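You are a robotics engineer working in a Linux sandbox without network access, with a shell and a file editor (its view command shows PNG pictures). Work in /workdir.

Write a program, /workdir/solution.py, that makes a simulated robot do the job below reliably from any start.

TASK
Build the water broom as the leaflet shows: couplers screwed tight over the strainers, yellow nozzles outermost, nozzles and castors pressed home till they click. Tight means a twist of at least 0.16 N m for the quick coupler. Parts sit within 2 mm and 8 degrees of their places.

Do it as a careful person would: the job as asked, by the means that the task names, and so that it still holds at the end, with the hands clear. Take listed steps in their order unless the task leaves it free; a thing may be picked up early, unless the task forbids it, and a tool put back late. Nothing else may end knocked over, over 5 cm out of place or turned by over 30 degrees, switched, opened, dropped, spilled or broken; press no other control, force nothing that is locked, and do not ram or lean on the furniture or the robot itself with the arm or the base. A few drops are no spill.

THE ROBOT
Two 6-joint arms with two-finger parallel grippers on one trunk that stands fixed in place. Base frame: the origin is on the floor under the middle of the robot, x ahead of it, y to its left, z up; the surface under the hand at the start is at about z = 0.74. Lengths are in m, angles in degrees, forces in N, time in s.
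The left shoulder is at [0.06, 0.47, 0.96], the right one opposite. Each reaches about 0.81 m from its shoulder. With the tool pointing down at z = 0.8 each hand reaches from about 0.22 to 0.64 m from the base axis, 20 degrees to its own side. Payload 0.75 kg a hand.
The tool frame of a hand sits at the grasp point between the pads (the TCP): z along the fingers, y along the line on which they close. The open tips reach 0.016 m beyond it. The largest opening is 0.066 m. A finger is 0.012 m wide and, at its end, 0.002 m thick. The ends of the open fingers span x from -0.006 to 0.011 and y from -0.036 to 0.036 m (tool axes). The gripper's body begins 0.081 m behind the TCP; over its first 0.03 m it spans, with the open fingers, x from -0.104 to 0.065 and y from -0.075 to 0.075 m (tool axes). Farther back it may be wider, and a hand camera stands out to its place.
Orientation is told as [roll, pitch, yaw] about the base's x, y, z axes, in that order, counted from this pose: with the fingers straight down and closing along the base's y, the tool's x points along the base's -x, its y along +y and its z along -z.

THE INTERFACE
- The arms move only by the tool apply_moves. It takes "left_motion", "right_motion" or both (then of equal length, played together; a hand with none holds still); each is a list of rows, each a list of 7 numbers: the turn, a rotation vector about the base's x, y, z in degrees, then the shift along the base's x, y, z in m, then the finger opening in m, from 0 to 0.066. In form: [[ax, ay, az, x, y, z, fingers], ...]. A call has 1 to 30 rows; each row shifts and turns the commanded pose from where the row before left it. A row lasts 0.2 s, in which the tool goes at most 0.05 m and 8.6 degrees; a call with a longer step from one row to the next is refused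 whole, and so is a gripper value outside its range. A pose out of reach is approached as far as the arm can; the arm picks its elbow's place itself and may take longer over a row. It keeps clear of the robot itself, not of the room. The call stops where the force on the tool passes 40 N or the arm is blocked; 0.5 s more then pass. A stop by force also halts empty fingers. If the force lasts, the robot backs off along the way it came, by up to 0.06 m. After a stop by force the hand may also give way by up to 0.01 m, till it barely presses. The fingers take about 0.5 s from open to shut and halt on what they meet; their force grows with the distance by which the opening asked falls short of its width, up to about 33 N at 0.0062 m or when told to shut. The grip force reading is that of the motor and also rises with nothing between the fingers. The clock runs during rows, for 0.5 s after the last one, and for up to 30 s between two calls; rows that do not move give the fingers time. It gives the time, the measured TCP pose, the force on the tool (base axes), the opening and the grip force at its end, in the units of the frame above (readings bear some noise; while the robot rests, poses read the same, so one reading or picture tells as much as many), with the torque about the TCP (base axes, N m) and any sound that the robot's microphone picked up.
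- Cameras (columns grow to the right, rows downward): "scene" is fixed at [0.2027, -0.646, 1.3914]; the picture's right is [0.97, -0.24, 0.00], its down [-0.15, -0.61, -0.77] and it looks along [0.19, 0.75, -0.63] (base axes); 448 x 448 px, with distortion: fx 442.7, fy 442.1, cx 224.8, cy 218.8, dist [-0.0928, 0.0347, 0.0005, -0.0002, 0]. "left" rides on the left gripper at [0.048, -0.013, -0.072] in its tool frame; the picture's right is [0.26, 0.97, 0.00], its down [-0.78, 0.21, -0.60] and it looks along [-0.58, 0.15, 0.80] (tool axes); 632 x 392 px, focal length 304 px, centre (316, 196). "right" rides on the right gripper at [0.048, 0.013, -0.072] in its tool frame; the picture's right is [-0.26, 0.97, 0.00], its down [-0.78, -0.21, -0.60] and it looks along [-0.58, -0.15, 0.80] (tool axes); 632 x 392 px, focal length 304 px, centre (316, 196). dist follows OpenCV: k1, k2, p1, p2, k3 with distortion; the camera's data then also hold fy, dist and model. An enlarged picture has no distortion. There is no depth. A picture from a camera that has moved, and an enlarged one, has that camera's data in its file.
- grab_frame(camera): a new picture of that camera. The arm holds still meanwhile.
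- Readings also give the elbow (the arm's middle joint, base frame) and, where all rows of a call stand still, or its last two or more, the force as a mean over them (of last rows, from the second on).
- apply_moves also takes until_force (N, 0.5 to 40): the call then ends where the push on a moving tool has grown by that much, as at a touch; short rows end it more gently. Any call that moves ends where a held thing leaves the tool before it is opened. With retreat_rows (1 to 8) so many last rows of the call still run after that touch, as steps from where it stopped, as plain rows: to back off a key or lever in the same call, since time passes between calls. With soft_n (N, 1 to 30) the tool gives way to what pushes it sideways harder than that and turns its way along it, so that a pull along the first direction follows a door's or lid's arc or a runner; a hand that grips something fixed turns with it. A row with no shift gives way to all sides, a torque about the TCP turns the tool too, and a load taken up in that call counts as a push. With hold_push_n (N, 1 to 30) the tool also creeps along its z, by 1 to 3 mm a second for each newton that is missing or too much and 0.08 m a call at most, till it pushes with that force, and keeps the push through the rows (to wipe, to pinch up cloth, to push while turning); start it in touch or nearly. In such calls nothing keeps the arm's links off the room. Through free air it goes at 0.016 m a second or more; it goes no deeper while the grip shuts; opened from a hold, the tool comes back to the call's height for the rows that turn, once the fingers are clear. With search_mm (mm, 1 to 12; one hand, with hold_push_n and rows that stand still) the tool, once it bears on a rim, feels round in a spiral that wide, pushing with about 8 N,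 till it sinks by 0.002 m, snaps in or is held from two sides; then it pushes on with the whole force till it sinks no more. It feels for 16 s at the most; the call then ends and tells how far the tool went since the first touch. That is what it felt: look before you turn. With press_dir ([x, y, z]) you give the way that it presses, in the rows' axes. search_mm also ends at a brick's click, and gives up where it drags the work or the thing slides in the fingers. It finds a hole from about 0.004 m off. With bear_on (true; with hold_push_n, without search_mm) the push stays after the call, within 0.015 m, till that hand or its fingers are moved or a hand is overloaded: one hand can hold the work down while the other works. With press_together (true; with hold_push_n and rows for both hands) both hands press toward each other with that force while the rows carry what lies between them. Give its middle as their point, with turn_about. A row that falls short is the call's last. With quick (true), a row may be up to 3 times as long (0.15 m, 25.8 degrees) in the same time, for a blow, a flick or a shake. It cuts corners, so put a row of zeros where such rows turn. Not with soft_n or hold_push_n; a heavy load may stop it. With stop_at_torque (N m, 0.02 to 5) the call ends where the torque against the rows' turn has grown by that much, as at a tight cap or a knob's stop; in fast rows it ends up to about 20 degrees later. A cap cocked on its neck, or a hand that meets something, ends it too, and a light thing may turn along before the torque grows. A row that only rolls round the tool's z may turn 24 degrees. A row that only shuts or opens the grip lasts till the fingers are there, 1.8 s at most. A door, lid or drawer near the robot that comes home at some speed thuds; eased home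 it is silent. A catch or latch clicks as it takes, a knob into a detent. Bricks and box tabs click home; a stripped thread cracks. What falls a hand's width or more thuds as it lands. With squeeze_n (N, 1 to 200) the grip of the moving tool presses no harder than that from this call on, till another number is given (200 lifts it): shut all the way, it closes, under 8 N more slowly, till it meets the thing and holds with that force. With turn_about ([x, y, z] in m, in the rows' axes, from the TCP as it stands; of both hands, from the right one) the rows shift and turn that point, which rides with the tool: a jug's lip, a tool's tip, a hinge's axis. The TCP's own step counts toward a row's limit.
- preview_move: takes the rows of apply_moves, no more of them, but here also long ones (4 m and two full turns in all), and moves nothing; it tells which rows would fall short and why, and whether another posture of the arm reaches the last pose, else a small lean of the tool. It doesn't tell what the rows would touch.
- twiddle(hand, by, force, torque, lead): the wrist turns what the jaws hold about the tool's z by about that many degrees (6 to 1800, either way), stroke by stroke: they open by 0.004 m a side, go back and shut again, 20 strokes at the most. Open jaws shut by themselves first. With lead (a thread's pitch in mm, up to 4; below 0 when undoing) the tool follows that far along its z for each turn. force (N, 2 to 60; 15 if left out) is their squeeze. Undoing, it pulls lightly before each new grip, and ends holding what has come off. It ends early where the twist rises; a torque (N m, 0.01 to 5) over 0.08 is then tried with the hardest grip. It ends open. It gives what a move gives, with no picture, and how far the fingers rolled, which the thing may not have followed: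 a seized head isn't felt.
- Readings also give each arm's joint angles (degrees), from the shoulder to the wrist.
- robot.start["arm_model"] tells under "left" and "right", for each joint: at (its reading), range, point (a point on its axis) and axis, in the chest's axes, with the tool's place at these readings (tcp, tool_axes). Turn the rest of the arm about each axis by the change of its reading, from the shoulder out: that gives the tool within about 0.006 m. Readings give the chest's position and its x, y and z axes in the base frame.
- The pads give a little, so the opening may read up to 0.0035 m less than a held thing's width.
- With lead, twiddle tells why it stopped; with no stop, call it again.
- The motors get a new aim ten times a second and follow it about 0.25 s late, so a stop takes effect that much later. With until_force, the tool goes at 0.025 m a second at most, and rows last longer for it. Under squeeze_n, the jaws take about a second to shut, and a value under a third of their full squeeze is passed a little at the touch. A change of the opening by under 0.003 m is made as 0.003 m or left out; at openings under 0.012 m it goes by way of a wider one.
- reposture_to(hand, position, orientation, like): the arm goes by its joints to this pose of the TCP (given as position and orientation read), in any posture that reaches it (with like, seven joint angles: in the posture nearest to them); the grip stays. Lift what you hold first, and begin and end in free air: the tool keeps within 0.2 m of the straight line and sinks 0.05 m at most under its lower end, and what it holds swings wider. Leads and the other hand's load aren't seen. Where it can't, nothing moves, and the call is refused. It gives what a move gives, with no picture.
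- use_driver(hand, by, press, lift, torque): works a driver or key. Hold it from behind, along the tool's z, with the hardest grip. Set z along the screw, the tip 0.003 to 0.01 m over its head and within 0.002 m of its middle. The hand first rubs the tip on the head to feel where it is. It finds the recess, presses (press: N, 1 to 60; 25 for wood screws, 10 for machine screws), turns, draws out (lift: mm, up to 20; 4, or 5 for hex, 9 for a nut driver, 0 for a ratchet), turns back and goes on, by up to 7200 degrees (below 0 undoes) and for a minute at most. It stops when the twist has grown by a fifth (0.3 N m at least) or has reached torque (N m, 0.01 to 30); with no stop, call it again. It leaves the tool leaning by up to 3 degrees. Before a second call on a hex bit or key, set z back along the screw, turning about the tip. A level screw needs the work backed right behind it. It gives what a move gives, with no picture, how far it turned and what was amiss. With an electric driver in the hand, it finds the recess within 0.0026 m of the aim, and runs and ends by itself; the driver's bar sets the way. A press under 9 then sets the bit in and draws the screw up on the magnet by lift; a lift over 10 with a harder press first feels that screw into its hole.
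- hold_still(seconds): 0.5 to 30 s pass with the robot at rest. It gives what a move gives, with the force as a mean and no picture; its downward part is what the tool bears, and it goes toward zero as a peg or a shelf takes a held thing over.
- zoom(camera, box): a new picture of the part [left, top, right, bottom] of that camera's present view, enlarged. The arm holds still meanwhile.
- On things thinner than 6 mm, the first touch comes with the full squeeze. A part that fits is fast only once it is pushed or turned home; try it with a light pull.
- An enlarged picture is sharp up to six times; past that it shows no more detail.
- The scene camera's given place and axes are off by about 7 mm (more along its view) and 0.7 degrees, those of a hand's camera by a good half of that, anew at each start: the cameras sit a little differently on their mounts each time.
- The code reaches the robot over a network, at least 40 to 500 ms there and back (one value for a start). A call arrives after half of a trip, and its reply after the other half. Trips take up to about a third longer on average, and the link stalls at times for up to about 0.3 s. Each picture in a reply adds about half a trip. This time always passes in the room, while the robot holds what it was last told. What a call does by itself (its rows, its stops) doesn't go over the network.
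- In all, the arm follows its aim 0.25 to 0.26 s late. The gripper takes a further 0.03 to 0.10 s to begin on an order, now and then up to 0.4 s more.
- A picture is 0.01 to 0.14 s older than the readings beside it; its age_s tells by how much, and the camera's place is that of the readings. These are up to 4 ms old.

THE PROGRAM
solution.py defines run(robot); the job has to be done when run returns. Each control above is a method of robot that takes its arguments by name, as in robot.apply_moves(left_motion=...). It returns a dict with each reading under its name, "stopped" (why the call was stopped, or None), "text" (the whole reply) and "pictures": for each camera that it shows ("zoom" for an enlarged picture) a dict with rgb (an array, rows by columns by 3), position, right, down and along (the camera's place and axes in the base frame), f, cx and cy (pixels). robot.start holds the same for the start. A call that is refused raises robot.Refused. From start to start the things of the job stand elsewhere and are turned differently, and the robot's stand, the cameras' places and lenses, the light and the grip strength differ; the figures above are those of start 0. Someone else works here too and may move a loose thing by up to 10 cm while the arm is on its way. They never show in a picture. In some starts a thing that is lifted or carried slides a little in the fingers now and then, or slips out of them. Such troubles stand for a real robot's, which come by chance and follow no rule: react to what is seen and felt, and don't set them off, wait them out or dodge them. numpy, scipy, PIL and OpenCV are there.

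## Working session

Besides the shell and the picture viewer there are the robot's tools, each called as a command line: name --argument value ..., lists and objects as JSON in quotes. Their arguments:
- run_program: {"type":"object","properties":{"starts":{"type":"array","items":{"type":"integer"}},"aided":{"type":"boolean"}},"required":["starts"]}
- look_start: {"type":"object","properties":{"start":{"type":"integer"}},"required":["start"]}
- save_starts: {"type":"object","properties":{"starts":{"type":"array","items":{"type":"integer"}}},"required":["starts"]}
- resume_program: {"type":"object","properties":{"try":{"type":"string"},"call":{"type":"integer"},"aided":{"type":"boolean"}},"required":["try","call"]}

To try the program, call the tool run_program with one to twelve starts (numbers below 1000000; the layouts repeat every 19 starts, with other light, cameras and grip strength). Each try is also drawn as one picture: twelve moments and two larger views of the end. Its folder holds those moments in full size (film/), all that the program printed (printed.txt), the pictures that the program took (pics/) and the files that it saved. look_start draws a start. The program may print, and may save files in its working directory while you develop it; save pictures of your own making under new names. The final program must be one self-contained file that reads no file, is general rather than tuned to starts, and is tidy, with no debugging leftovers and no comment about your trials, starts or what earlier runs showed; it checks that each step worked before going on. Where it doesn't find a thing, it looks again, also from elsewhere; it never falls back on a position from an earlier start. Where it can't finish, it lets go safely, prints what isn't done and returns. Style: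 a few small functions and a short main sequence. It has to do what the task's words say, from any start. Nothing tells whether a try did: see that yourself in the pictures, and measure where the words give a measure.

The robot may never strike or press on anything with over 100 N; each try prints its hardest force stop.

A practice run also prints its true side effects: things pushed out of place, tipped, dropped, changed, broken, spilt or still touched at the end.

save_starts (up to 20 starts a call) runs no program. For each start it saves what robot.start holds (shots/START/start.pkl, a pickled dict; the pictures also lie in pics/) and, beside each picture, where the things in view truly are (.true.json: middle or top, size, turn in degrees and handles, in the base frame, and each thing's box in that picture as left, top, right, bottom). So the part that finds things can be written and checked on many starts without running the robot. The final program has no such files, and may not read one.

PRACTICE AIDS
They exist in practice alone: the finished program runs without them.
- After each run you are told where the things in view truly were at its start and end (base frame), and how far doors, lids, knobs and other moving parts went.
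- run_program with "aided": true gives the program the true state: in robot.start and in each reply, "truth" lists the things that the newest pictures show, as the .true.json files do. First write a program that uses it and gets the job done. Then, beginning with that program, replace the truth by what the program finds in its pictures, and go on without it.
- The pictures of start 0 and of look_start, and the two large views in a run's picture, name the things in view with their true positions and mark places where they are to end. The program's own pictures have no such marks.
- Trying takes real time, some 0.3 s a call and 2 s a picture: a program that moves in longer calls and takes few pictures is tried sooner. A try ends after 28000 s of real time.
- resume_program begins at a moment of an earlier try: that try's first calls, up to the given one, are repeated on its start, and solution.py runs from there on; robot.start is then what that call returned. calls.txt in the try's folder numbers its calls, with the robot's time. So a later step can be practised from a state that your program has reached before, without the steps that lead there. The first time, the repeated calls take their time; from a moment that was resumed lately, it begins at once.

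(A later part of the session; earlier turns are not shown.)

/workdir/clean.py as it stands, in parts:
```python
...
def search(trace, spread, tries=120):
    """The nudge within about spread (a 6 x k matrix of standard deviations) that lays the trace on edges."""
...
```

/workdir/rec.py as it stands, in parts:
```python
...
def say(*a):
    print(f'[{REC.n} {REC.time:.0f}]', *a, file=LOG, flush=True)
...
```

View /workdir/runs/043_start100/film.png

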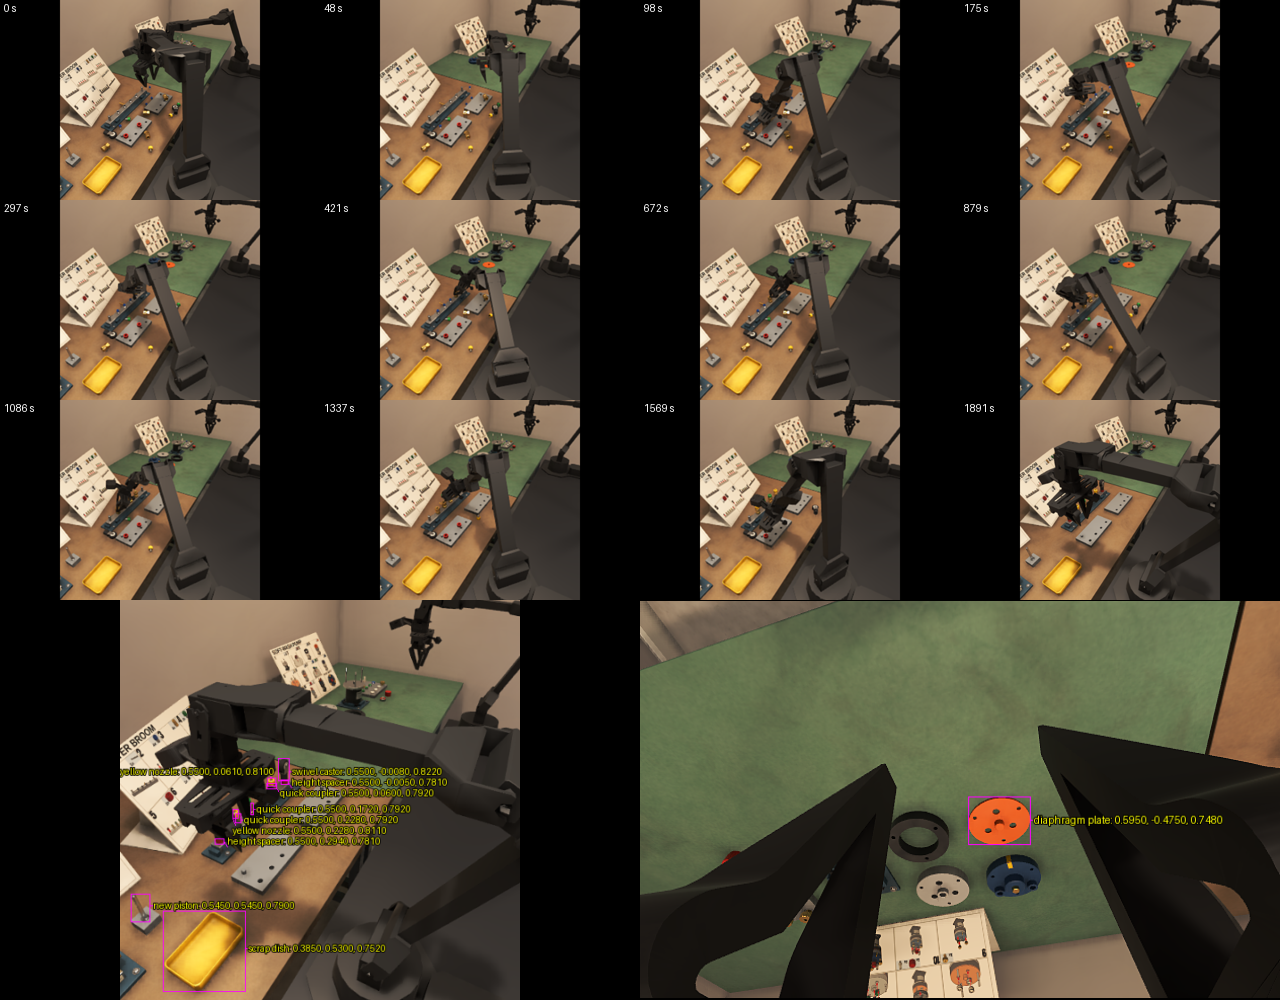

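```bash
cd /workdir && cat > t54.py <<'E'
import glob,re
for d in sorted(glob.glob('runs/04[23]_start*')):
    L=open(d+'/say.txt').read().split('\n')
    for i,l in enumerate(L):
        if ' hub ' in l:
            pre=L[i-1].split()[-1]; j=i
            while ' click ' not in L[j] and 'MISHAP' not in L[j]: j+=1
            seg=L[i:j+1]
            looks=[re.search(r'castor \S+ \[([^\]]*)\]',s).group(1).split()[2] for s in seg if 'look castor' in s]
            push=[s for s in seg if ' push ' in s]; w=[s.split()[3] for s in seg if 'width' in s]
            print(d[5:].ljust(13),l.split('hub')[1].ljust(36),'pre',pre,'dlook',looks,'post',L[j].split()[-1],'w',w,'|',push[-1].split(']',1)[1][:80] if push else None)
E
python3 t54.py; sed -n '/^\[821 /,/^\[863 /p' runs/043_start98/say.txt | cut -c1-160
```

```text
042_start15    right 62 3.0 [ 0.8 -0.3 -0.5]       pre 0.1 dlook ['0.', '-5.'] post 5.1 w ['20.8'] |    push 14 [-2.2 -2.2 16.3] [-0.9 -0.5 -0.3 -0.1 -0.9 -1.8] snap
042_start15    left 62 3.0 [ 0.8 -0.3 -0.5]        pre 0.4 dlook ['-1.3', '-3.'] post 4.7 w ['21.1'] |    push 14 [-3.6  1.9 17.9] [ 0.6 -0.8 -0.2  2.4 -0.6 -1. ] snap
042_start5     right 62 3.0 [ 0.8  0.3 -0.5]       pre 1.2 dlook ['0.9', '3.6'] post -3.3 w ['21.1'] |    push 20 [-1.4 -1.7 20.6] [-0.6 -1.3 -0.3  1.4  0.8 -0.7] snap
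042_start5     left 62 3.0 [ 0.9  0.1 -0.5]        pre -2.1 dlook ['0.9', '-1.3'] post -1.7 w ['21.0'] |    push 14 [-2.6  0.7 16.8] [-0.4 -0.8  0.7  0.7  0.7 -2. ] snap
042_start6     right 62 3.0 [ 0.9  0.1 -0.5]       pre -1.0 dlook ['-0.2', '-0.6'] post -0.2 w ['21.7'] |    push 16 [-1.3 -0.6 17.5] [-0.1 -0.3 -0.5  0.5  0.1 -1.8] snap
042_start6     left 62 3.0 [ 0.9 -0.1 -0.5]        pre 1.7 dlook ['1.3', '0.3'] post 0.1 w ['20.9'] |    push 16 [-1.3  1.7 17.9] [-0.2 -0.5  0.3  0.3 -2.3 -0.8] snap
042_start8     right 62 2.95 [ 0.8  0.3 -0.5]      pre -1.2 dlook ['3.4', '1.7'] post -6.3 w ['22.1'] |    push 10 [-1.9 -2.2 12.1] [ 0.3 -0.3 -0.5  2.5 -0.6 -2. ] snap
042_start8     left 62 3.0 [ 0.9  0.  -0.5]        pre 2.9 dlook ['3.3', '-1.2'] post 0.8 w ['21.1'] |    push 16 [-3.5  1.5 19.2] [ 0.2 -0.7  0.4  1.1 -0.7 -1.6] snap
043_start100   right 62 3.0 [ 0.8  0.3 -0.5]       pre -0.5 dlook ['2.2', '3.1'] post -5.7 w ['21.1'] |    push 18 [-0.2  0.8 18.4] [-0.8 -0.9 -0.3  0.6  0.2 -2.5] snap
043_start100   left 62 3.0 [ 0.9  0.1 -0.5]        pre -0.0 dlook ['0.4', '1.3'] post -1.7 w ['21.3'] |    push 14 [-3.7  1.2 18. ] [ 0.5 -0.6  0.2  0.3  0.5 -1.2] snap
043_start101   right 62 3.0 [ 0.9  0.1 -0.5]       pre -0.5 dlook ['0.3', '0.1'] post -0.8 w ['21.3'] |    push 16 [-4.1 -3.8 19.1] [-0.7 -0.8 -0.2  0.9  0.7 -1.6] snap
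043_start101   left 62 3.0 [ 0.9 -0.1 -0.5]        pre -1.5 dlook ['0.3', '1.2'] post -3.0 w ['20.9'] |    push 16 [-3.   2.5 18.7] [ 0.7 -0.6  0.3  1.7  0.4 -1.7] snap
043_start102   right 62 3.0 [ 0.8 -0.3 -0.5]       pre 0.1 dlook ['0.9', '-7.5'] post 6.7 w ['21.5'] |    push 16 [-3.3 -3.5 17.5] [-0.4 -1.  -0.9 -0.7 -0.5 -1.8] snap
043_start102   left 62 3.0 [ 0.8 -0.3 -0.5]        pre 0.1 dlook ['-1.6', '-4.1'] post 5.9 w ['20.9'] |    push 16 [-2.   0.2 19.5] [ 0.5 -0.5  0.2  2.2  1.3 -1.6] snap
043_start103   right 62 2.99 [ 0.8  0.3 -0.5]      pre -0.7 dlook ['1.6', '4.5'] post -6.9 w ['21.3'] |    push 16 [-0.4 -0.5 18.2] [-0.2 -0.6 -0.7  0.9 -0.4 -1.2] snap
043_start103   left 62 3.0 [ 0.9  0.1 -0.5]        pre -2.7 dlook ['0.8', '-3.9'] post 0.4 w ['21.3'] |    push 14 [-2.4  1.  15.5] [ 0.1 -1.1  0.7  1.6  0.5 -0.7] snap
043_start104   right 62 3.0 [ 0.9  0.  -0.5]       pre 3.1 dlook ['0.7', '-1.'] post 3.4 w ['21.5'] |    push 16 [-1.1 -2.3 17.7] [-0.6 -1.2 -0.3  1.4 -0.8 -0.6] snap
043_start104   left 62 3.0 [ 0.9 -0.1 -0.5]        pre -1.8 dlook ['-0.1', '-0.1'] post -1.6 w ['21.2'] |    push 14 [-2.4 -0.2 16.5] [ 0.4 -0.4  0.4  0.8  1.6 -1.8] snap
043_start105   right 62 3.0 [ 0.9 -0.1 -0.5]       pre 2.8 dlook ['1.4', '-0.4'] post 1.8 w ['21.1'] |    push 16 [-0.7 -1.7 18.4] [-1.2 -1.2 -0.6  0.5 -1.3 -1.2] snap
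043_start105   left 62 3.0 [ 0.9 -0.  -0.5]        pre -2.9 dlook ['-1.8', '-0.9'] post -0.2 w ['21.1'] |    push 14 [-0.4  0.7 15.6] [ 0.1 -0.5  0.3  1.   0.7 -1.4] snap
043_start113   right 62 3.0 [ 0.8 -0.3 -0.5]       pre 2.1 dlook ['0.4', '-4.6'] post 6.3 w ['21.1'] |    push 18 [-0.2  0.6 18.1] [-0.8 -0.9 -0.5 -0.3 -0.  -2.2] snap
043_start113   left 62 3.0 [ 0.8 -0.3 -0.5]        pre -0.2 dlook ['-2.1', '-3.1'] post 5.0 w ['20.7'] |    push 18 [-4.1  2.6 22. ] [ 0.4 -1.  -0.1  1.1 -1.1 -2.4] snap
043_start95    right 62 3.0 [ 0.8 -0.3 -0.5]       pre 0.7 dlook ['0.9', '-5.3'] post 5.1 w ['20.8'] |    push 18 [-1.5 -1.6 19.6] [-0.9 -1.2 -0.6  0.1 -0.9 -1.2] snap
043_start95    left 62 3.0 [ 0.8 -0.3 -0.5]        pre -0.9 dlook ['-1.3', '-4.1'] post 4.5 w ['21.2'] |    push 14 [-1.1  0.7 16.1] [ 0.3 -0.9 -0.   2.7  0.2 -0.5] snap
043_start96    right 62 3.0 [ 0.9  0.1 -0.5]       pre 0.7 dlook ['0.9', '-4.'] post 3.7 w ['21.1'] |    push 16 [-3.8 -4.2 19.1] [-0.6 -0.5 -0.3  1.  -0.5 -1.9] snap
043_start96    left 62 3.0 [ 0.9 -0.1 -0.5]        pre -0.9 dlook ['-0.4', '1.5'] post -2.0 w ['21.1'] |    push 16 [-2.7  1.7 19.2] [ 0.1 -0.2  1.1  0.9  2.6 -1.9] snap
043_start97    right 62 3.0 [ 0.9 -0.1 -0.5]       pre 0.9 dlook ['-2.3', '-1.7'] post 4.9 w ['21.1'] |    push 16 [-1.2 -0.7 17.6] [-0.5 -0.9 -0.7  0.2 -0.9 -1.3] snap
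043_start97    left 62 3.0 [ 0.9 -0.1 -0.5]        pre -0.5 dlook ['-0.2', '2.2'] post -2.5 w ['20.9'] |    push 18 [-1.4  1.9 19.3] [ 0.1 -0.7  0.7  2.1  1.4 -1.6] snap
043_start98    right 62 3.0 [ 0.8 -0.3 -0.5]       pre 1.7 dlook ['0.7', '-10.1'] post 11.1 w ['20.9'] |    push 16 [-2.1 -0.7 17.6] [-0.8 -0.9 -0.5  0.1 -0.8 -1.2] snap
043_start98    left 62 3.0 [ 0.9 -0.1 -0.5]        pre 2.5 dlook ['-0.7', '4.3'] post -1.2 w ['20.9'] |    push 16 [-2.6  1.7 18.1] [ 1.2 -0.7  0.2  0.8  1.2 -1.9] snap
043_start99    right 62 3.0 [ 0.8 -0.3 -0.5]       pre 1.0 dlook ['0.3', '-4.5'] post 5.2 w ['21.1'] |    push 14 [ 1.6  0.2 16.2] [-0.1 -0.8 -0.2  0.4 -0.4 -1.4] snap
043_start99    left 62 3.0 [ 0.8 -0.3 -0.5]        pre 0.6 dlook ['-1.5', '-0.8'] post 2.9 w ['21.3'] |    push 18 [-5.8  4.1 22.1] [-0.2 -0.8  0.6  2.3  1.3 -1.8] snap
[821 1624]   look castor 0.92 [-0.1  0.6 89.4 -0.7 -0.  -0.3] at [  -0.6 -151.2   48. ] [ 0.  0. 10.] bench True 0.7 1033 1 [ 0.   0.1 -0.1  0.2  0.3  0.6]
[821 1624] click False 1.7
[821 1624] hub right 62 3.0 [ 0.8 -0.3 -0.5]
[823 1634]   go right [ -39.1 -136.    81.6] miss [ 3.  -0.8  1.3 -3.7  2.2 -8.2] q [ 54.3  59.   71.2 -77.9  62.6 120. ]
[825 1634]   look castor 1.08 [-0.3 -1.2  0.7  0.2  0.3 -0.1] at [  -0.4 -150.9   47.9] [-0.2  0.1 10. ] bench True 0.83 716 1 [ 0.  -0.6  0.5 -0.4 -1.  -0.6]
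[829 1643]   width 20.9 want 21.8
[830 1644]   push 2 [-1.8 -1.7  2.1] [ 0.1 -0.  -0.4 -0.1 -1.1  0.3] None
[831 1646]   push 4 [-1.4  1.   4.4] [-0.1 -0.3 -0.4 -0.  -1.1  0.1] None
[832 1647]   push 6 [-1.5 -0.8  8.7] [-0.  -0.3 -0.4 -0.  -1.2 -0. ] None
[833 1648]   push 8 [-1.3 -1.7 10.3] [-0.2 -0.5 -0.6 -0.  -1.2 -0. ] None
[834 1650]   push 10 [-0.5  0.8 12.2] [-0.3 -0.5 -0.6 -0.  -1.2 -0.1] None
[835 1651]   push 12 [-1.6 -1.1 16.1] [-0.7 -0.8 -0.4 -0.  -1.3 -0.5] None
[836 1653]   push 14 [-1.4 -0.3 16.8] [-0.6 -0.9 -0.6 -0.  -1.3 -0.5] None
[837 1654]    TEXT heard: snap
[837 1654]   push 16 [-2.1 -0.7 17.6] [-0.8 -0.9 -0.5  0.1 -0.8 -1.2] snap
[841 1658]   look castor 1.14 [  0.6   0.2 -10.1  -0.    0.3  -1. ] at [  -0.4 -150.6   46.9] [-0.1 -0.  10. ] bench True 0.63 823 12 [ 0.3  0.3 -0.2 -0.8  0.1 
[841 1658] click True 11.1
[842 1666]   go right [ -30.6 -147.7  130.9] miss [-0.  -0.5  0.6  0.8  1.5 -0.9] q [ 46.5  45.5  73.8 -49.   47.5  86.4]
[844 1666]   look castor 1.07 [ 0.2  0.2  1.2  0.1  0.1 -0.3] at [  -0.3 -150.5   46.7] [-0.1 -0.1 10. ] bench True 0.75 526 1 [ 0.3 -0.2  0.3 -1.3 -0.4 -0.3]
[846 1672]   width 36.4 want 38.0
[847 1673]   swivel 2 w 36.4 twist -0.79 [2.6 3.2 0.3] [ 0.9  0.1 -1.1  0.4 -0.6 -0.8]
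[850 1675]   look castor 1.08 [ 0.1 -0.1  0.1  0.6 -0.1 -0.4] at [   0.3 -150.5   46.3] [-0.1 -0.1 10. ] bench True 0.75 621 1 [ 0.1 -0.1 -0.   0.2 -0.2 -0.5]
[850 1675] click True 9.8
[851 1680]   go right [ -30.  -148.3  130.3] miss [-0.3  0.5 -0.2 -1.1  0.3 -2.4] q [ 46.2  45.   75.  -50.6  45.2  86.4]
[853 1680]   look castor 1.06 [ 0.1  0.2  0.2  0.1  0.1 -0.1] at [   0.4 -150.5   46.1] [-0.1 -0.1 10. ] bench True 0.79 478 1 [ 0.4 -0.4  0.4 -0.9 -0.7 -0.6]
[857 1689]   width 36.4 want 38.0
[858 1690]   swivel 2 w 36.4 twist -0.7 [1.8 4.3 0.2] [ 0.4 -0.2 -0.9  0.1 -1.2  0.1]
[861 1693]   look castor 1.06 [-0.  -0.1 -0.   0.1 -0.4 -0.2] at [   0.5 -150.8   45.9] [-0.1 -0.1 10. ] bench True 0.77 558 1 [ 0.   0.   0.   0.3 -0.1 -0.2]
[861 1693] click True 9.6
[862 1697]   go right [ -29.8 -148.7  129.9] miss [-0.1  0.1  0.4  0.   1.6 -2.3] q [ 46.1  45.1  74.8 -50.   45.8  86. ]
[864 1697]   look castor 1.06 [ 0.3 -0.1  0.  -0.1  0.  -0. ] at [   0.4 -150.8   45.9] [-0.1 -0.1 10. ] bench True 0.81 480 1 [ 0.6 -0.5  0.4 -0.7 -0.8 -1. ]
[868 1706]   width 36.4 want 38.0
[869 1707]   swivel 2 w 36.4 twist -0.71 [-1.3 -0.7  2.3] [ 0.3 -0.1 -1.3  1.2 -1.2  1.2]
[872 1710]   look castor 1.06 [ 0.2 -0.1  0.2 -0.1  0.2  0.1] at [   0.3 -150.6   46. ] [-0.1 -0.2 10. ] bench True 0.77 518 1 [ 0.2 -0.2  0.1 -0.2 -0.5 -0. ]
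[872 1710] click True 9.4
[873 1714]   go right [ -30.  -148.6  130. ] miss [-0.1  0.6  0.1 -0.3  0.2 -5.9] q [ 46.3  44.8  74.7 -50.4  45.8  85.9]
[875 1714]   look castor 1.05 [-0.   0.1  0.  -0.3  0.1  0.1] at [  -0.  -150.5   46. ] [-0.1 -0.2 10. ] bench True 0.81 437 1 [ 0.7 -0.6  0.5 -0.9 -0.9 -0.8]
[880 1724]   width 36.4 want 38.0
[881 1726]   swivel 2 w 36.4 twist -0.73 [1.5 2.  1.9] [ 0.4 -0.4 -1.1  2.2 -2.2  0.8]
[884 1728]   look castor 1.06 [ 0.2 -0.1 -0.1  0.1  0.6  0.1] at [   0.1 -149.9   46.2] [-0.1 -0.2 10. ] bench True 0.78 488 1 [ 0.1 -0.2 -0.1 -0.3  0.2 -0.1]
[884 1728] click True 9.5
[885 1733]   go right [ -30.2 -147.9  130.2] miss [ 0.1  0.  -0.2  1.9 -0.2 -0.6] q [ 46.5  45.3  74.6 -49.9  45.9  85.5]
[887 1733]   look castor 1.08 [-0.5 -0.2 -0.2  0.5 -0.5 -0.2] at [   0.6 -150.4   46. ] [-0.2 -0.1 10. ] bench True 0.77 581 1 [ 0.4 -0.6  0.2 -0.3  0.1 -0.8]
[889 1739]   width 36.4 want 38.0
[890 1740]   swivel 2 w 36.4 twist -0.73 [0.6 3.2 0. ] [ 0.8 -0.1 -1.   1.2 -1.4 -0.8]
[893 1743]   look castor 1.06 [ 0.1  0.   0.1  0.3  0.3 -0. ] at [   0.9 -150.1   45.9] [-0.2 -0.1 10. ] bench True 0.79 572 1 [ 0.  -0.   0.   0.4  0.1 -0.1]
[893 1743] MISHAP the castor has not clicked home
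[894 1749]   go right [ -39.1 -136.   106.2] miss [-0.1  0.5 -0.6 -2.  -0.2 -5.2] q [ 54.3  55.2  73.9 -79.1  60.4 121.5]
[896 1749]   look castor 1.12 [-0.8  0.2 -0.4 -0.7 -0.6  0.7] at [   0.2 -150.7   46.6] [-0.1  0.  10. ] bench False 0.6 216 12 [ 0.1 -0.8  0.8 -0.2 -0.8 -0.2]
[896 1749] click True 10.0
[897 1755]   go right [ -30.1 -148.4  130.6] miss [ 0.3 -0.4  0.5  2.7  0.4  2.7] q [ 46.5  45.8  74.  -49.4  46.9  85.9]
[899 1755]   look castor 1.07 [ 0.4  0.2  0.1  0.3  0.1 -0.5] at [   0.5 -150.6   46.1] [-0.1 -0.1 10. ] bench True 0.75 619 1 [ 0.1 -0.   0.1  0.4  0.3 -0.3]
[904 1766]   width 36.4 want 38.0
[905 1767]   swivel 2 w 36.4 twist -0.72 [ 2.4  5.2 -0.3] [ 0.4 -0.  -1.1  0.9 -1.   0.2]
[908 1769]   look castor 1.07 [ 0.1  0.1  0.2  0.   0.1 -0.1] at [   0.5 -150.5   46. ] [-0.1 -0.1 10. ] bench True 0.78 522 1 [ 0.1 -0.2  0.2  0.1  0.1 -0.3]
[908 1769] click True 9.7
[909 1774]   go right [ -29.8 -148.4  130. ] miss [-0.3  0.5 -0.1  0.2 -2.1 -4.3] q [ 46.4  45.2  74.  -50.   46.1  85.8]
[911 1774]   look castor 1.05 [ 0.1 -0.1 -0.   0.   0.1  0. ] at [   0.6 -150.4   46. ] [-0.1 -0.1 10. ] bench True 0.78 475 1 [ 0.3 -0.2  0.2  0.3  0.1 -0.6]
[914 1781]   width 36.4 want 38.0
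[915 1782]   swivel 2 w 36.4 twist -0.75 [-1.5  1.6  1.8] [ 0.5 -0.  -1.1  0.6 -1.  -1. ]
[918 1785]   look castor 1.07 [-0.3 -0.6  0.1  1.2 -0.4  0.5] at [   1.8 -150.8   46.5] [-0.2 -0.1 10. ] bench True 0.75 610 1 [ 0.1 -0.1 -0.1  0.2 -0.2  0. ]
[918 1785] click True 9.6
[919 1790]   go right [ -28.5 -148.7  130.5] miss [-0.3 -0.   0.4  1.5 -1.5 -2.7] q [ 46.3  45.4  73.7 -49.2  46.5  85.3]
[921 1790]   look castor 1.06 [ 0.3  0.9  0.5 -0.6  0.3 -0.1] at [   1.1 -150.5   46.4] [-0.  -0.1 10. ] bench True 0.79 486 1 [ 0.3  0.2  0.7  1.1 -0.5 -0.1]
[924 1797]   width 36.4 want 38.0
[925 1798]   swivel 2 w 36.4 twist -0.68 [1.8 2.5 0. ] [-0.  -0.2 -0.9  1.8 -1.4  0.2]
[928 1801]   look castor 1.06 [-0.1  0.3  0.2 -0.1 -0.1 -0.2] at [   1.1 -150.6   46.2] [ 0.  -0.1 10. ] bench True 0.78 515 1 [-0.1  0.1  0.3  0.4  0.   0.3]
[928 1801] click True 8.9
[929 1805]   go right [ -29.2 -148.9  130.2] miss [-0.2 -0.   0.4  2.4 -0.6 -1.6] q [ 46.4  45.   74.7 -49.7  45.8  85.4]
[931 1805]   look castor 1.06 [-0.1 -0.2  0.   0.   0.2  0. ] at [   1.1 -150.4   46.3] [ 0.  -0.1 10. ] bench True 0.76 544 1 [ 0.1  0.4  1.   1.  -0.4  0. ]
[935 1814]   width 36.4 want 38.0
[936 1816]   swivel 2 w 36.4 twist -0.72 [ 2.4  3.3 -0.5] [ 0.2  0.2 -1.  -0.5 -1.1  0.1]
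[939 1818]   look castor 1.07 [-0.1  0.1  0.   0.1 -0.1 -0.1] at [   1.2 -150.5   46.1] [ 0.  -0.1 10. ] bench True 0.77 558 1 [-0.1  0.1 -0.1  0.3  0.4 -0. ]
[939 1818] click True 8.8
[940 1823]   go right [ -29.2 -148.8  130.1] miss [ 0.1 -0.1  0.1  1.2  0.7 -1.3] q [ 46.2  45.1  74.8 -49.7  45.7  85. ]
[942 1823]   look castor 1.07 [ 0.  -0.  -0.2 -0.  -0.  -0.1] at [   1.2 -150.5   46.1] [ 0.  -0.1 10. ] bench True 0.78 535 1 [ 0.1  0.4  0.6  0.7 -0.  -0.2]
[945 1830]   width 36.4 want 38.0
[946 1831]   swivel 2 w 36.4 twist -0.72 [ 2.5  4.2 -0.6] [ 0.4 -0.  -1.   0.8 -0.9 -0.2]
[949 1834]   look castor 1.06 [ 0.1  0.1  0.  -0.   0.1 -0. ] at [   1.1 -150.5   46. ] [ 0.  -0.1 10. ] bench True 0.79 515 1 [-0.   0.   0.   0.3  0.   0.2]
[949 1834] click True 9.0
[950 1838]   go right [ -29.2 -148.7  130. ] miss [ 0.1 -0.2  0.1  3.7  0.3 -1.8] q [ 46.5  44.8  75.1 -49.7  46.   85.3]
[952 1838]   look castor 1.06 [-0.1 -0.2 -0.  -0.2 -0.  -0.2] at [   1.  -150.5   45.9] [ 0.  -0.1 10. ] bench True 0.78 561 1 [ 0.1  0.3  0.6  0.4 -0.1 -0.2]
[956 1848]   width 36.4 want 38.0
[957 1849]    TEXT heard: pop
[957 1849]   swivel 2 w 36.4 twist -0.1 [-0.3  1.5  1.9] [-0.2 -0.  -0.4  0.5 -0.4  0.1]
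[958 1850]   swivel 4 w 36.4 twist -0.12 [-2.5  1.4  1.7] [-0.4  0.2 -0.4  0.9 -0.2  0.2]
[959 1852]   swivel 7 w 36.4 twist -0.09 [-2.7  1.5  1.6] [-0.2  0.3 -0.3  1.  -0.2  0.3]
[960 1853]   swivel 9 w 36.4 twist -0.08 [-1.6  0.1  1.6] [-0.3  0.4 -0.5  1.1 -0.1  0.3]
[961 1855]    TEXT heard: snap
[963 1855]   look castor 1.08 [-0.4  0.3  7.4  0.5  0.4 -0.3] at [   1.5 -150.1   45.6] [ 0.1  0.  10. ] bench True 0.63 579 12 [-0.5  0.1 -0.8  0.7  1.4  0. ]
[963 1855] click True 1.6
[963 1855] checkpoint 15
[963 1855] move castor [-128.6   -2.1   12.1] [ 1.  -0.1 -0. ] left tilt 110 direct False merit 2.3
[965 1870]   go left [-166.2    3.    59.9] miss [-1.6 -0.8  0.6  2.4 -3.2 14. ] q [-59.   59.3  57.3  13.6  54.9 -61.1]
[967 1870]   look castor 1.14 [-0.5  0.9  0.2 -0.1 -0.2  0.3] at [-161.8    2.2   13.5] [ 9.9 -1.3 -0.5] bench True 0.84 947 1 [-0.2  0.7  0.1 -0.1  0.2  0.7]
[969 1874]   settled [ 0.5  0.1  0.5  0.2 -0.4  0.9] [-1.2  2.4  0.1]
[970 1876]   width 20.9 want 21.8
[973 1877]   inhand 0.89 [ 0.4  0.3 -0.8 -0.1 -0.4 -0.5] w 20.9 bench True 0.76 788 1 [ 0.   0.1  0.   0.2 -0.1 -0. ]
[973 1877] put down castor [-263.6  -16.5   12.4] [0.9 0.5 0. ]
[974 1881]   go left [-257.3  -12.5   40.8] miss [-0.2  1.8  0.8  0.9  3.8 -8.5] q [ -71.2   62.6   51.1   19.6   71.3 -110. ]
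[976 1881]   inhand 1.08 [-0.  -0.1  0.  -0.1  0.1  0.4] w 20.9 bench True 0.83 367 1 [-0.3  0.6 -0.1 -1.1  1.4  1.1]
[979 1887]   down [-0.2 -0.2 -0.2  0.7 -2.7  0.4] [-0.5 -0.9  1.7]
[980 1889] move castor [-233.8   -2.6   12.9] [0.9 0.5 0. ] left tilt 62 direct True merit 2.6
[981 1894]   go left [-233.2   -2.2   56.6] miss [ 0.2 -0.5 -1.6 -1.9  0.3 -4.2] q [-50.   62.1  52.2 -33.4  72.3 -72.3]
[983 1894]   look castor 1.13 [-1.3  1.1 -0.2  1.4 -0.2 -0.2] at [-261.5  -19.5   12.6] [ 8.7  4.9 -0.3] bench True 0.86 267 1 [-0.3 -0.   0.1 -1.   0.1  0.7]
[985 1899]   settled [ 0.   1.3 -0.8 -0.5  0.7  0.1] [ 0.1 -0.8  0.1]
[986 1900]   width 20.9 want 21.8
[989 1902]   inhand 1.11 [ 0.5  0.1 -1.3 -0.8 -0.4 -0.2] w 20.9 bench True 0.73 148 1 [ 0.   0.1 -0.   0.3 -0.1 -0.2]
[990 1908]   go left [ -8.4 150.3 100.7] miss [-0.9 -1.4  2.5 -1.8  5.3 -4.4] q [ -44.8   49.6   86.    99.7   38.  -129.3]
[992 1908]   inhand 1.16 [-0.7 -0.  -0.5 -0.3 -0.1  0.2] w 20.9 bench True 0.87 237 1 [-0.1 -0.6 -0.6  1.1  0.  -0.4]
[992 1908]   foot [ 3.5 -5.5 24. ] lean 0.8 [ 0.6 -1.1 -0.7]
[994 1911]   aligned [ 0.  -0.5 -0.2  0.6 -0.6  0.1]
[996 1918]    TEXT the left tool went since the first touch: [0.0004, -0.0001, -0.0172]
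[996 1918]    TEXT stopped in row 10 (left hand): it sank and bears again, or is held from two sides; the commanded pose is now t
[998 1918]   inhand 1.17 [-0.3 -0.   0.1  0.1  0.1 -0. ] w 20.9 bench True 0.76 416 1 [ 0.3 -0.1  0.8 -0.8  0.1  0.4]
[998 1918]   foot [  0.4   0.7 -17.7] lean 1.7 [-0.4  0.   1.8]
[1001 1921]   look castor 1.18 [-0.2  0.2 -0.5 -0.1 -0.2 -0.4] at [  0.3 150.6  47.8] [-0.3 -0.  10. ] bench True 0.73 626 1 [-0.1  0.2 -0.  -0.5  0.4 -1.2]
[1001 1921] click False 179.5
[1002 1928]   go left [-25.4 153.3 135.3] miss [-0.3 -0.3 -0.6  1.5 -0.6  0.2] q [-40.8  43.5  72.9  28.9  43.4 -63.7]
[1004 1928]   look castor 1.09 [-0.1  0.7 -0.2 -0.5 -0.1 -0.2] at [ -0.2 150.5  47.6] [-0.1  0.  10. ] bench True 0.77 758 1 [-0.1 -0.7  0.  -0.9 -0.5 -0.7]
[1009 1938]   width 36.7 want 38.0
[1010 1940]   swivel -22 w 36.7 twist 0.01 [ 2.5 -3.1  0.4] [-0.4  0.9  0.1  1.1 -0.4 -1. ]
[1011 1941]   swivel -45 w 36.7 twist 0.07 [-2.   0.7 -0.4] [-0.6  0.9  0.1 -0.2  0.  -0.8]
[1012 1942]   swivel -67 w 36.7 twist 0.04 [-2.3  1.1  0.6] [-0.6  1.9  0.2  0.8 -0.4 -0.8]
[1013 1943]   swivel -90 w 36.7 twist 0.09 [-5.7  1.4  1.5] [-0.3  2.2 -0.1  0.8 -0.5 -1.1]
[1016 1946]   look castor 1.04 [  0.5   0.8 -88.3  -0.4   0.7   0.6] at [ -0.6 151.2  48.2] [ 0. -0. 10.] bench True 0.75 1030 1 [0.3 0.8 0.  1.6 0.1 1.3]
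[1016 1946] click False -92.0
[1017 1955]   go left [-26.2 150.3 129.6] miss [-3.6  0.1 -0.2 -2.  -1.2 -9.3] q [-41.9  45.2  69.4  30.9  48.2 -64.4]
[1019 1955]   look castor 1.01 [-0.3 -0.7  0.6 -0.4 -0.3  0.4] at [ -1.  150.9  48.6] [-0.1  0.  10. ] bench True 0.7 587 12 [-0.3 -0.1 -0.3 -0.6  1.1  0.1]
[1023 1965]   width 22.0 want 22.8
[1024 1966]   swivel -23 w 22.0 twist 0.09 [ 2.5 -1.9  0.6] [-0.8  0.7  0.5  2.   0.2  1. ]
[1025 1967]   swivel -46 w 22.0 twist 0.0 [-2.6  1.5  0.6] [-0.6  1.3  0.1  0.9  0.3  1.3]
[1026 1969]   swivel -69 w 22.0 twist 0.04 [-3.8  2.3  1.7] [-0.9  2.1  0.2  1.3  0.2  1.4]
[1027 1970]   swivel -93 w 22.0 twist 0.07 [-6.5  3.5  3.8] [-0.4  2.7  0.1  1.8 -0.3  1.3]
[1030 1972]   look castor 0.99 [  0.1  -0.2 -95.1   0.9   0.3  -0.1] at [ -0.1 151.2  48.6] [ 0.   0.1 10. ] bench True 0.75 1071 1 [ 0.3  0.2  0.4  0.9 -0.5  0
[1030 1972] click False 2.5
[1030 1972] hub left 62 3.0 [ 0.9 -0.1 -0.5]
[1032 1984]   go left [-41.  156.1  82.1] miss [-3.  -0.  -0.8 -1.7 -1.4 -7.3] q [ -45.8   47.    95.8  110.5   38.6 -139.3]
[1034 1984]   look castor 1.15 [ 0.9 -0.3 -0.7 -1.2  0.3 -0.1] at [ -1.3 151.6  48.4] [-0.  -0.1 10. ] bench True 0.77 960 1 [ 0.3  0.  -0.3 -0.6  1.7  0.1]
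[1038 1992]   width 20.9 want 21.8
[1039 1994]   push 2 [-0.9  1.1  1.3] [ 0.3 -0.   0.2  0.6  1.6 -0.4] None
[1040 1995]   push 4 [-0.8 -0.3  5.4] [ 0.1 -0.   0.3  0.7  1.6 -0.5] None
[1041 1996]   push 6 [ 0.7 -0.2  6.9] [ 0.4 -0.2  0.1  0.9  1.4 -0.7] None
[1042 1998]   push 8 [-3.4  2.  12.1] [ 0.6 -0.3  0.   1.2  1.3 -0.8] None
[1043 1999]   push 10 [-1.8 -0.5 13.4] [ 1.  -0.5  0.1  1.1  1.4 -0.8] None
[1044 2001]   push 12 [-4.1  3.1 15.8] [ 1.  -0.6  0.1  1.2  1.3 -1. ] None
[1045 2002]   push 14 [-2.6  2.2 17.9] [ 1.  -0.7  0.2  1.2  1.3 -1. ] None
[1046 2004]    TEXT heard: snap
[1046 2004]   push 16 [-2.6  1.7 18.1] [ 1.2 -0.7  0.2  0.8  1.2 -1.9] snap
[1050 2008]   look castor 1.17 [ 0.3  0.2  4.3 -2.   0.5 -0.5] at [ -3.3 152.   48. ] [-0.  -0.1 10. ] bench True 0.72 938 1 [ 0.2  0.4  0.8 -2.7  0.4  1.2]
[1050 2008] click True -1.2
[1051 2015] END 0 2015.1 cpu 228.332782215
```

```bash
cd /workdir && ls && wc -l *.py | tail -80 && cat mk.sh final.py
```

```text
an1.py
an2.py
an3.py
an4.py
an5.py
an6.py
an7.py
an8.py
arm.py
b.txt
ba.py
bak10
bak3
bak5
bak8
bak9
barcal.py
barcal2.py
barcal3.pkl
barcal3.py
barviews.pkl
build.py
ck.py
clean.py
dev.py
e1.py
e10.py
e11.py
e12.py
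e13.py
e14.py
e2.py
e3.py
e4.py
e5.py
e6.py
e7.py
e8.py
e9.py
exp_base.py
final.py
fing.py
fmain.py
geo.py
head.py
k1.py
k2.py
k3.py
lay.py
lg.sh
lib0.py
lib1.py
main.py
mk.sh
models.py
mont.py
ov.py
ov1.py
ov2.py
partcal.py
partcal2.py
partcal3.py
partviews.pkl
partviews2.pkl
pics
plan.py
r1.txt
r4.txt
rec.py
reg1.py
reg2.py
reg_011_start1.pkl
reg_011_start4.pkl
rp.py
runs
s_a.txt
s_b.txt
scene.py
see.py
shots
show.py
sim.py
sm.sh
solution.py
start0
t1.pkl
t1.py
t10.py
t11.py
t12.py
t13.py
t14.py
t15.py
t16.py
t17.py
t18.py
t19.py
t2.pkl
t2.py
t20.py
t21.py
t22.py
t23.py
t24.py
t25.py
t26.py
t27.py
t28.py
t3.py
t4.py
t40.py
t41.py
t42.py
t43.py
t44.py
t45.py
t5.py
t50.py
t51.py
t52.py
t53.py
t54.py
t6.py
t7.py
t8.py
t9.py
task.py
top.py
v
work.py
zooms.pkl
    19 e4.py
    17 e5.py
    34 e6.py
    41 e7.py
     7 e8.py
     8 e9.py
    25 exp_base.py
     9 final.py
    28 fing.py
    27 fmain.py
   287 geo.py
     6 head.py
    24 k1.py
    10 k2.py
    13 k3.py
    15 lay.py
    22 lib0.py
    71 lib1.py
    36 main.py
   115 models.py
    42 mont.py
    21 ov.py
    16 ov1.py
    16 ov2.py
    60 partcal.py
    10 partcal2.py
    21 partcal3.py
   311 plan.py
    44 rec.py
    29 reg1.py
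    25 reg2.py
    24 rp.py
   242 scene.py
    85 see.py
    13 show.py
    30 sim.py
  1936 solution.py
    16 t1.py
    23 t10.py
    20 t11.py
     9 t12.py
     6 t13.py
    11 t14.py
    12 t15.py
     1 t16.py
    25 t17.py
    16 t18.py
    15 t19.py
    23 t2.py
    16 t20.py
    20 t21.py
     9 t22.py
    17 t23.py
    17 t24.py
    18 t25.py
     4 t26.py
     9 t27.py
    18 t28.py
    17 t3.py
    13 t4.py
     7 t40.py
    10 t41.py
     8 t42.py
    19 t43.py
     8 t44.py
    17 t45.py
    17 t5.py
    13 t50.py
    14 t51.py
    25 t52.py
    16 t53.py
    11 t54.py
    33 t6.py
    37 t7.py
    17 t8.py
    18 t9.py
   138 task.py
    22 top.py
   430 work.py
  7586 total
#!/bin/bash
cd /workdir && python3 build.py geo.py models.py see.py arm.py scene.py plan.py task.py work.py rec.py "$@" && python3 -c "import ast;ast.parse(open('solution.py').read())"
import re,ast
out=[]
for f in 'head geo models see arm scene plan task work fmain'.split():
    s=open(f+'.py').read()
    s=re.sub(r'(?m)^from (geo|models|arm|see|scene|plan|task|work|rec) import \*\n','',s)
    s=re.sub(r'(?m)^ *say(_moved)?\(.*\n','',s)
    out.append(s.strip('\n')+'\n')
s=out[0]+'\n\n'.join(out[1:])
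ast.parse(s); open('clean.py','w').write(s); print(len(s.split('\n')),'lines')
```

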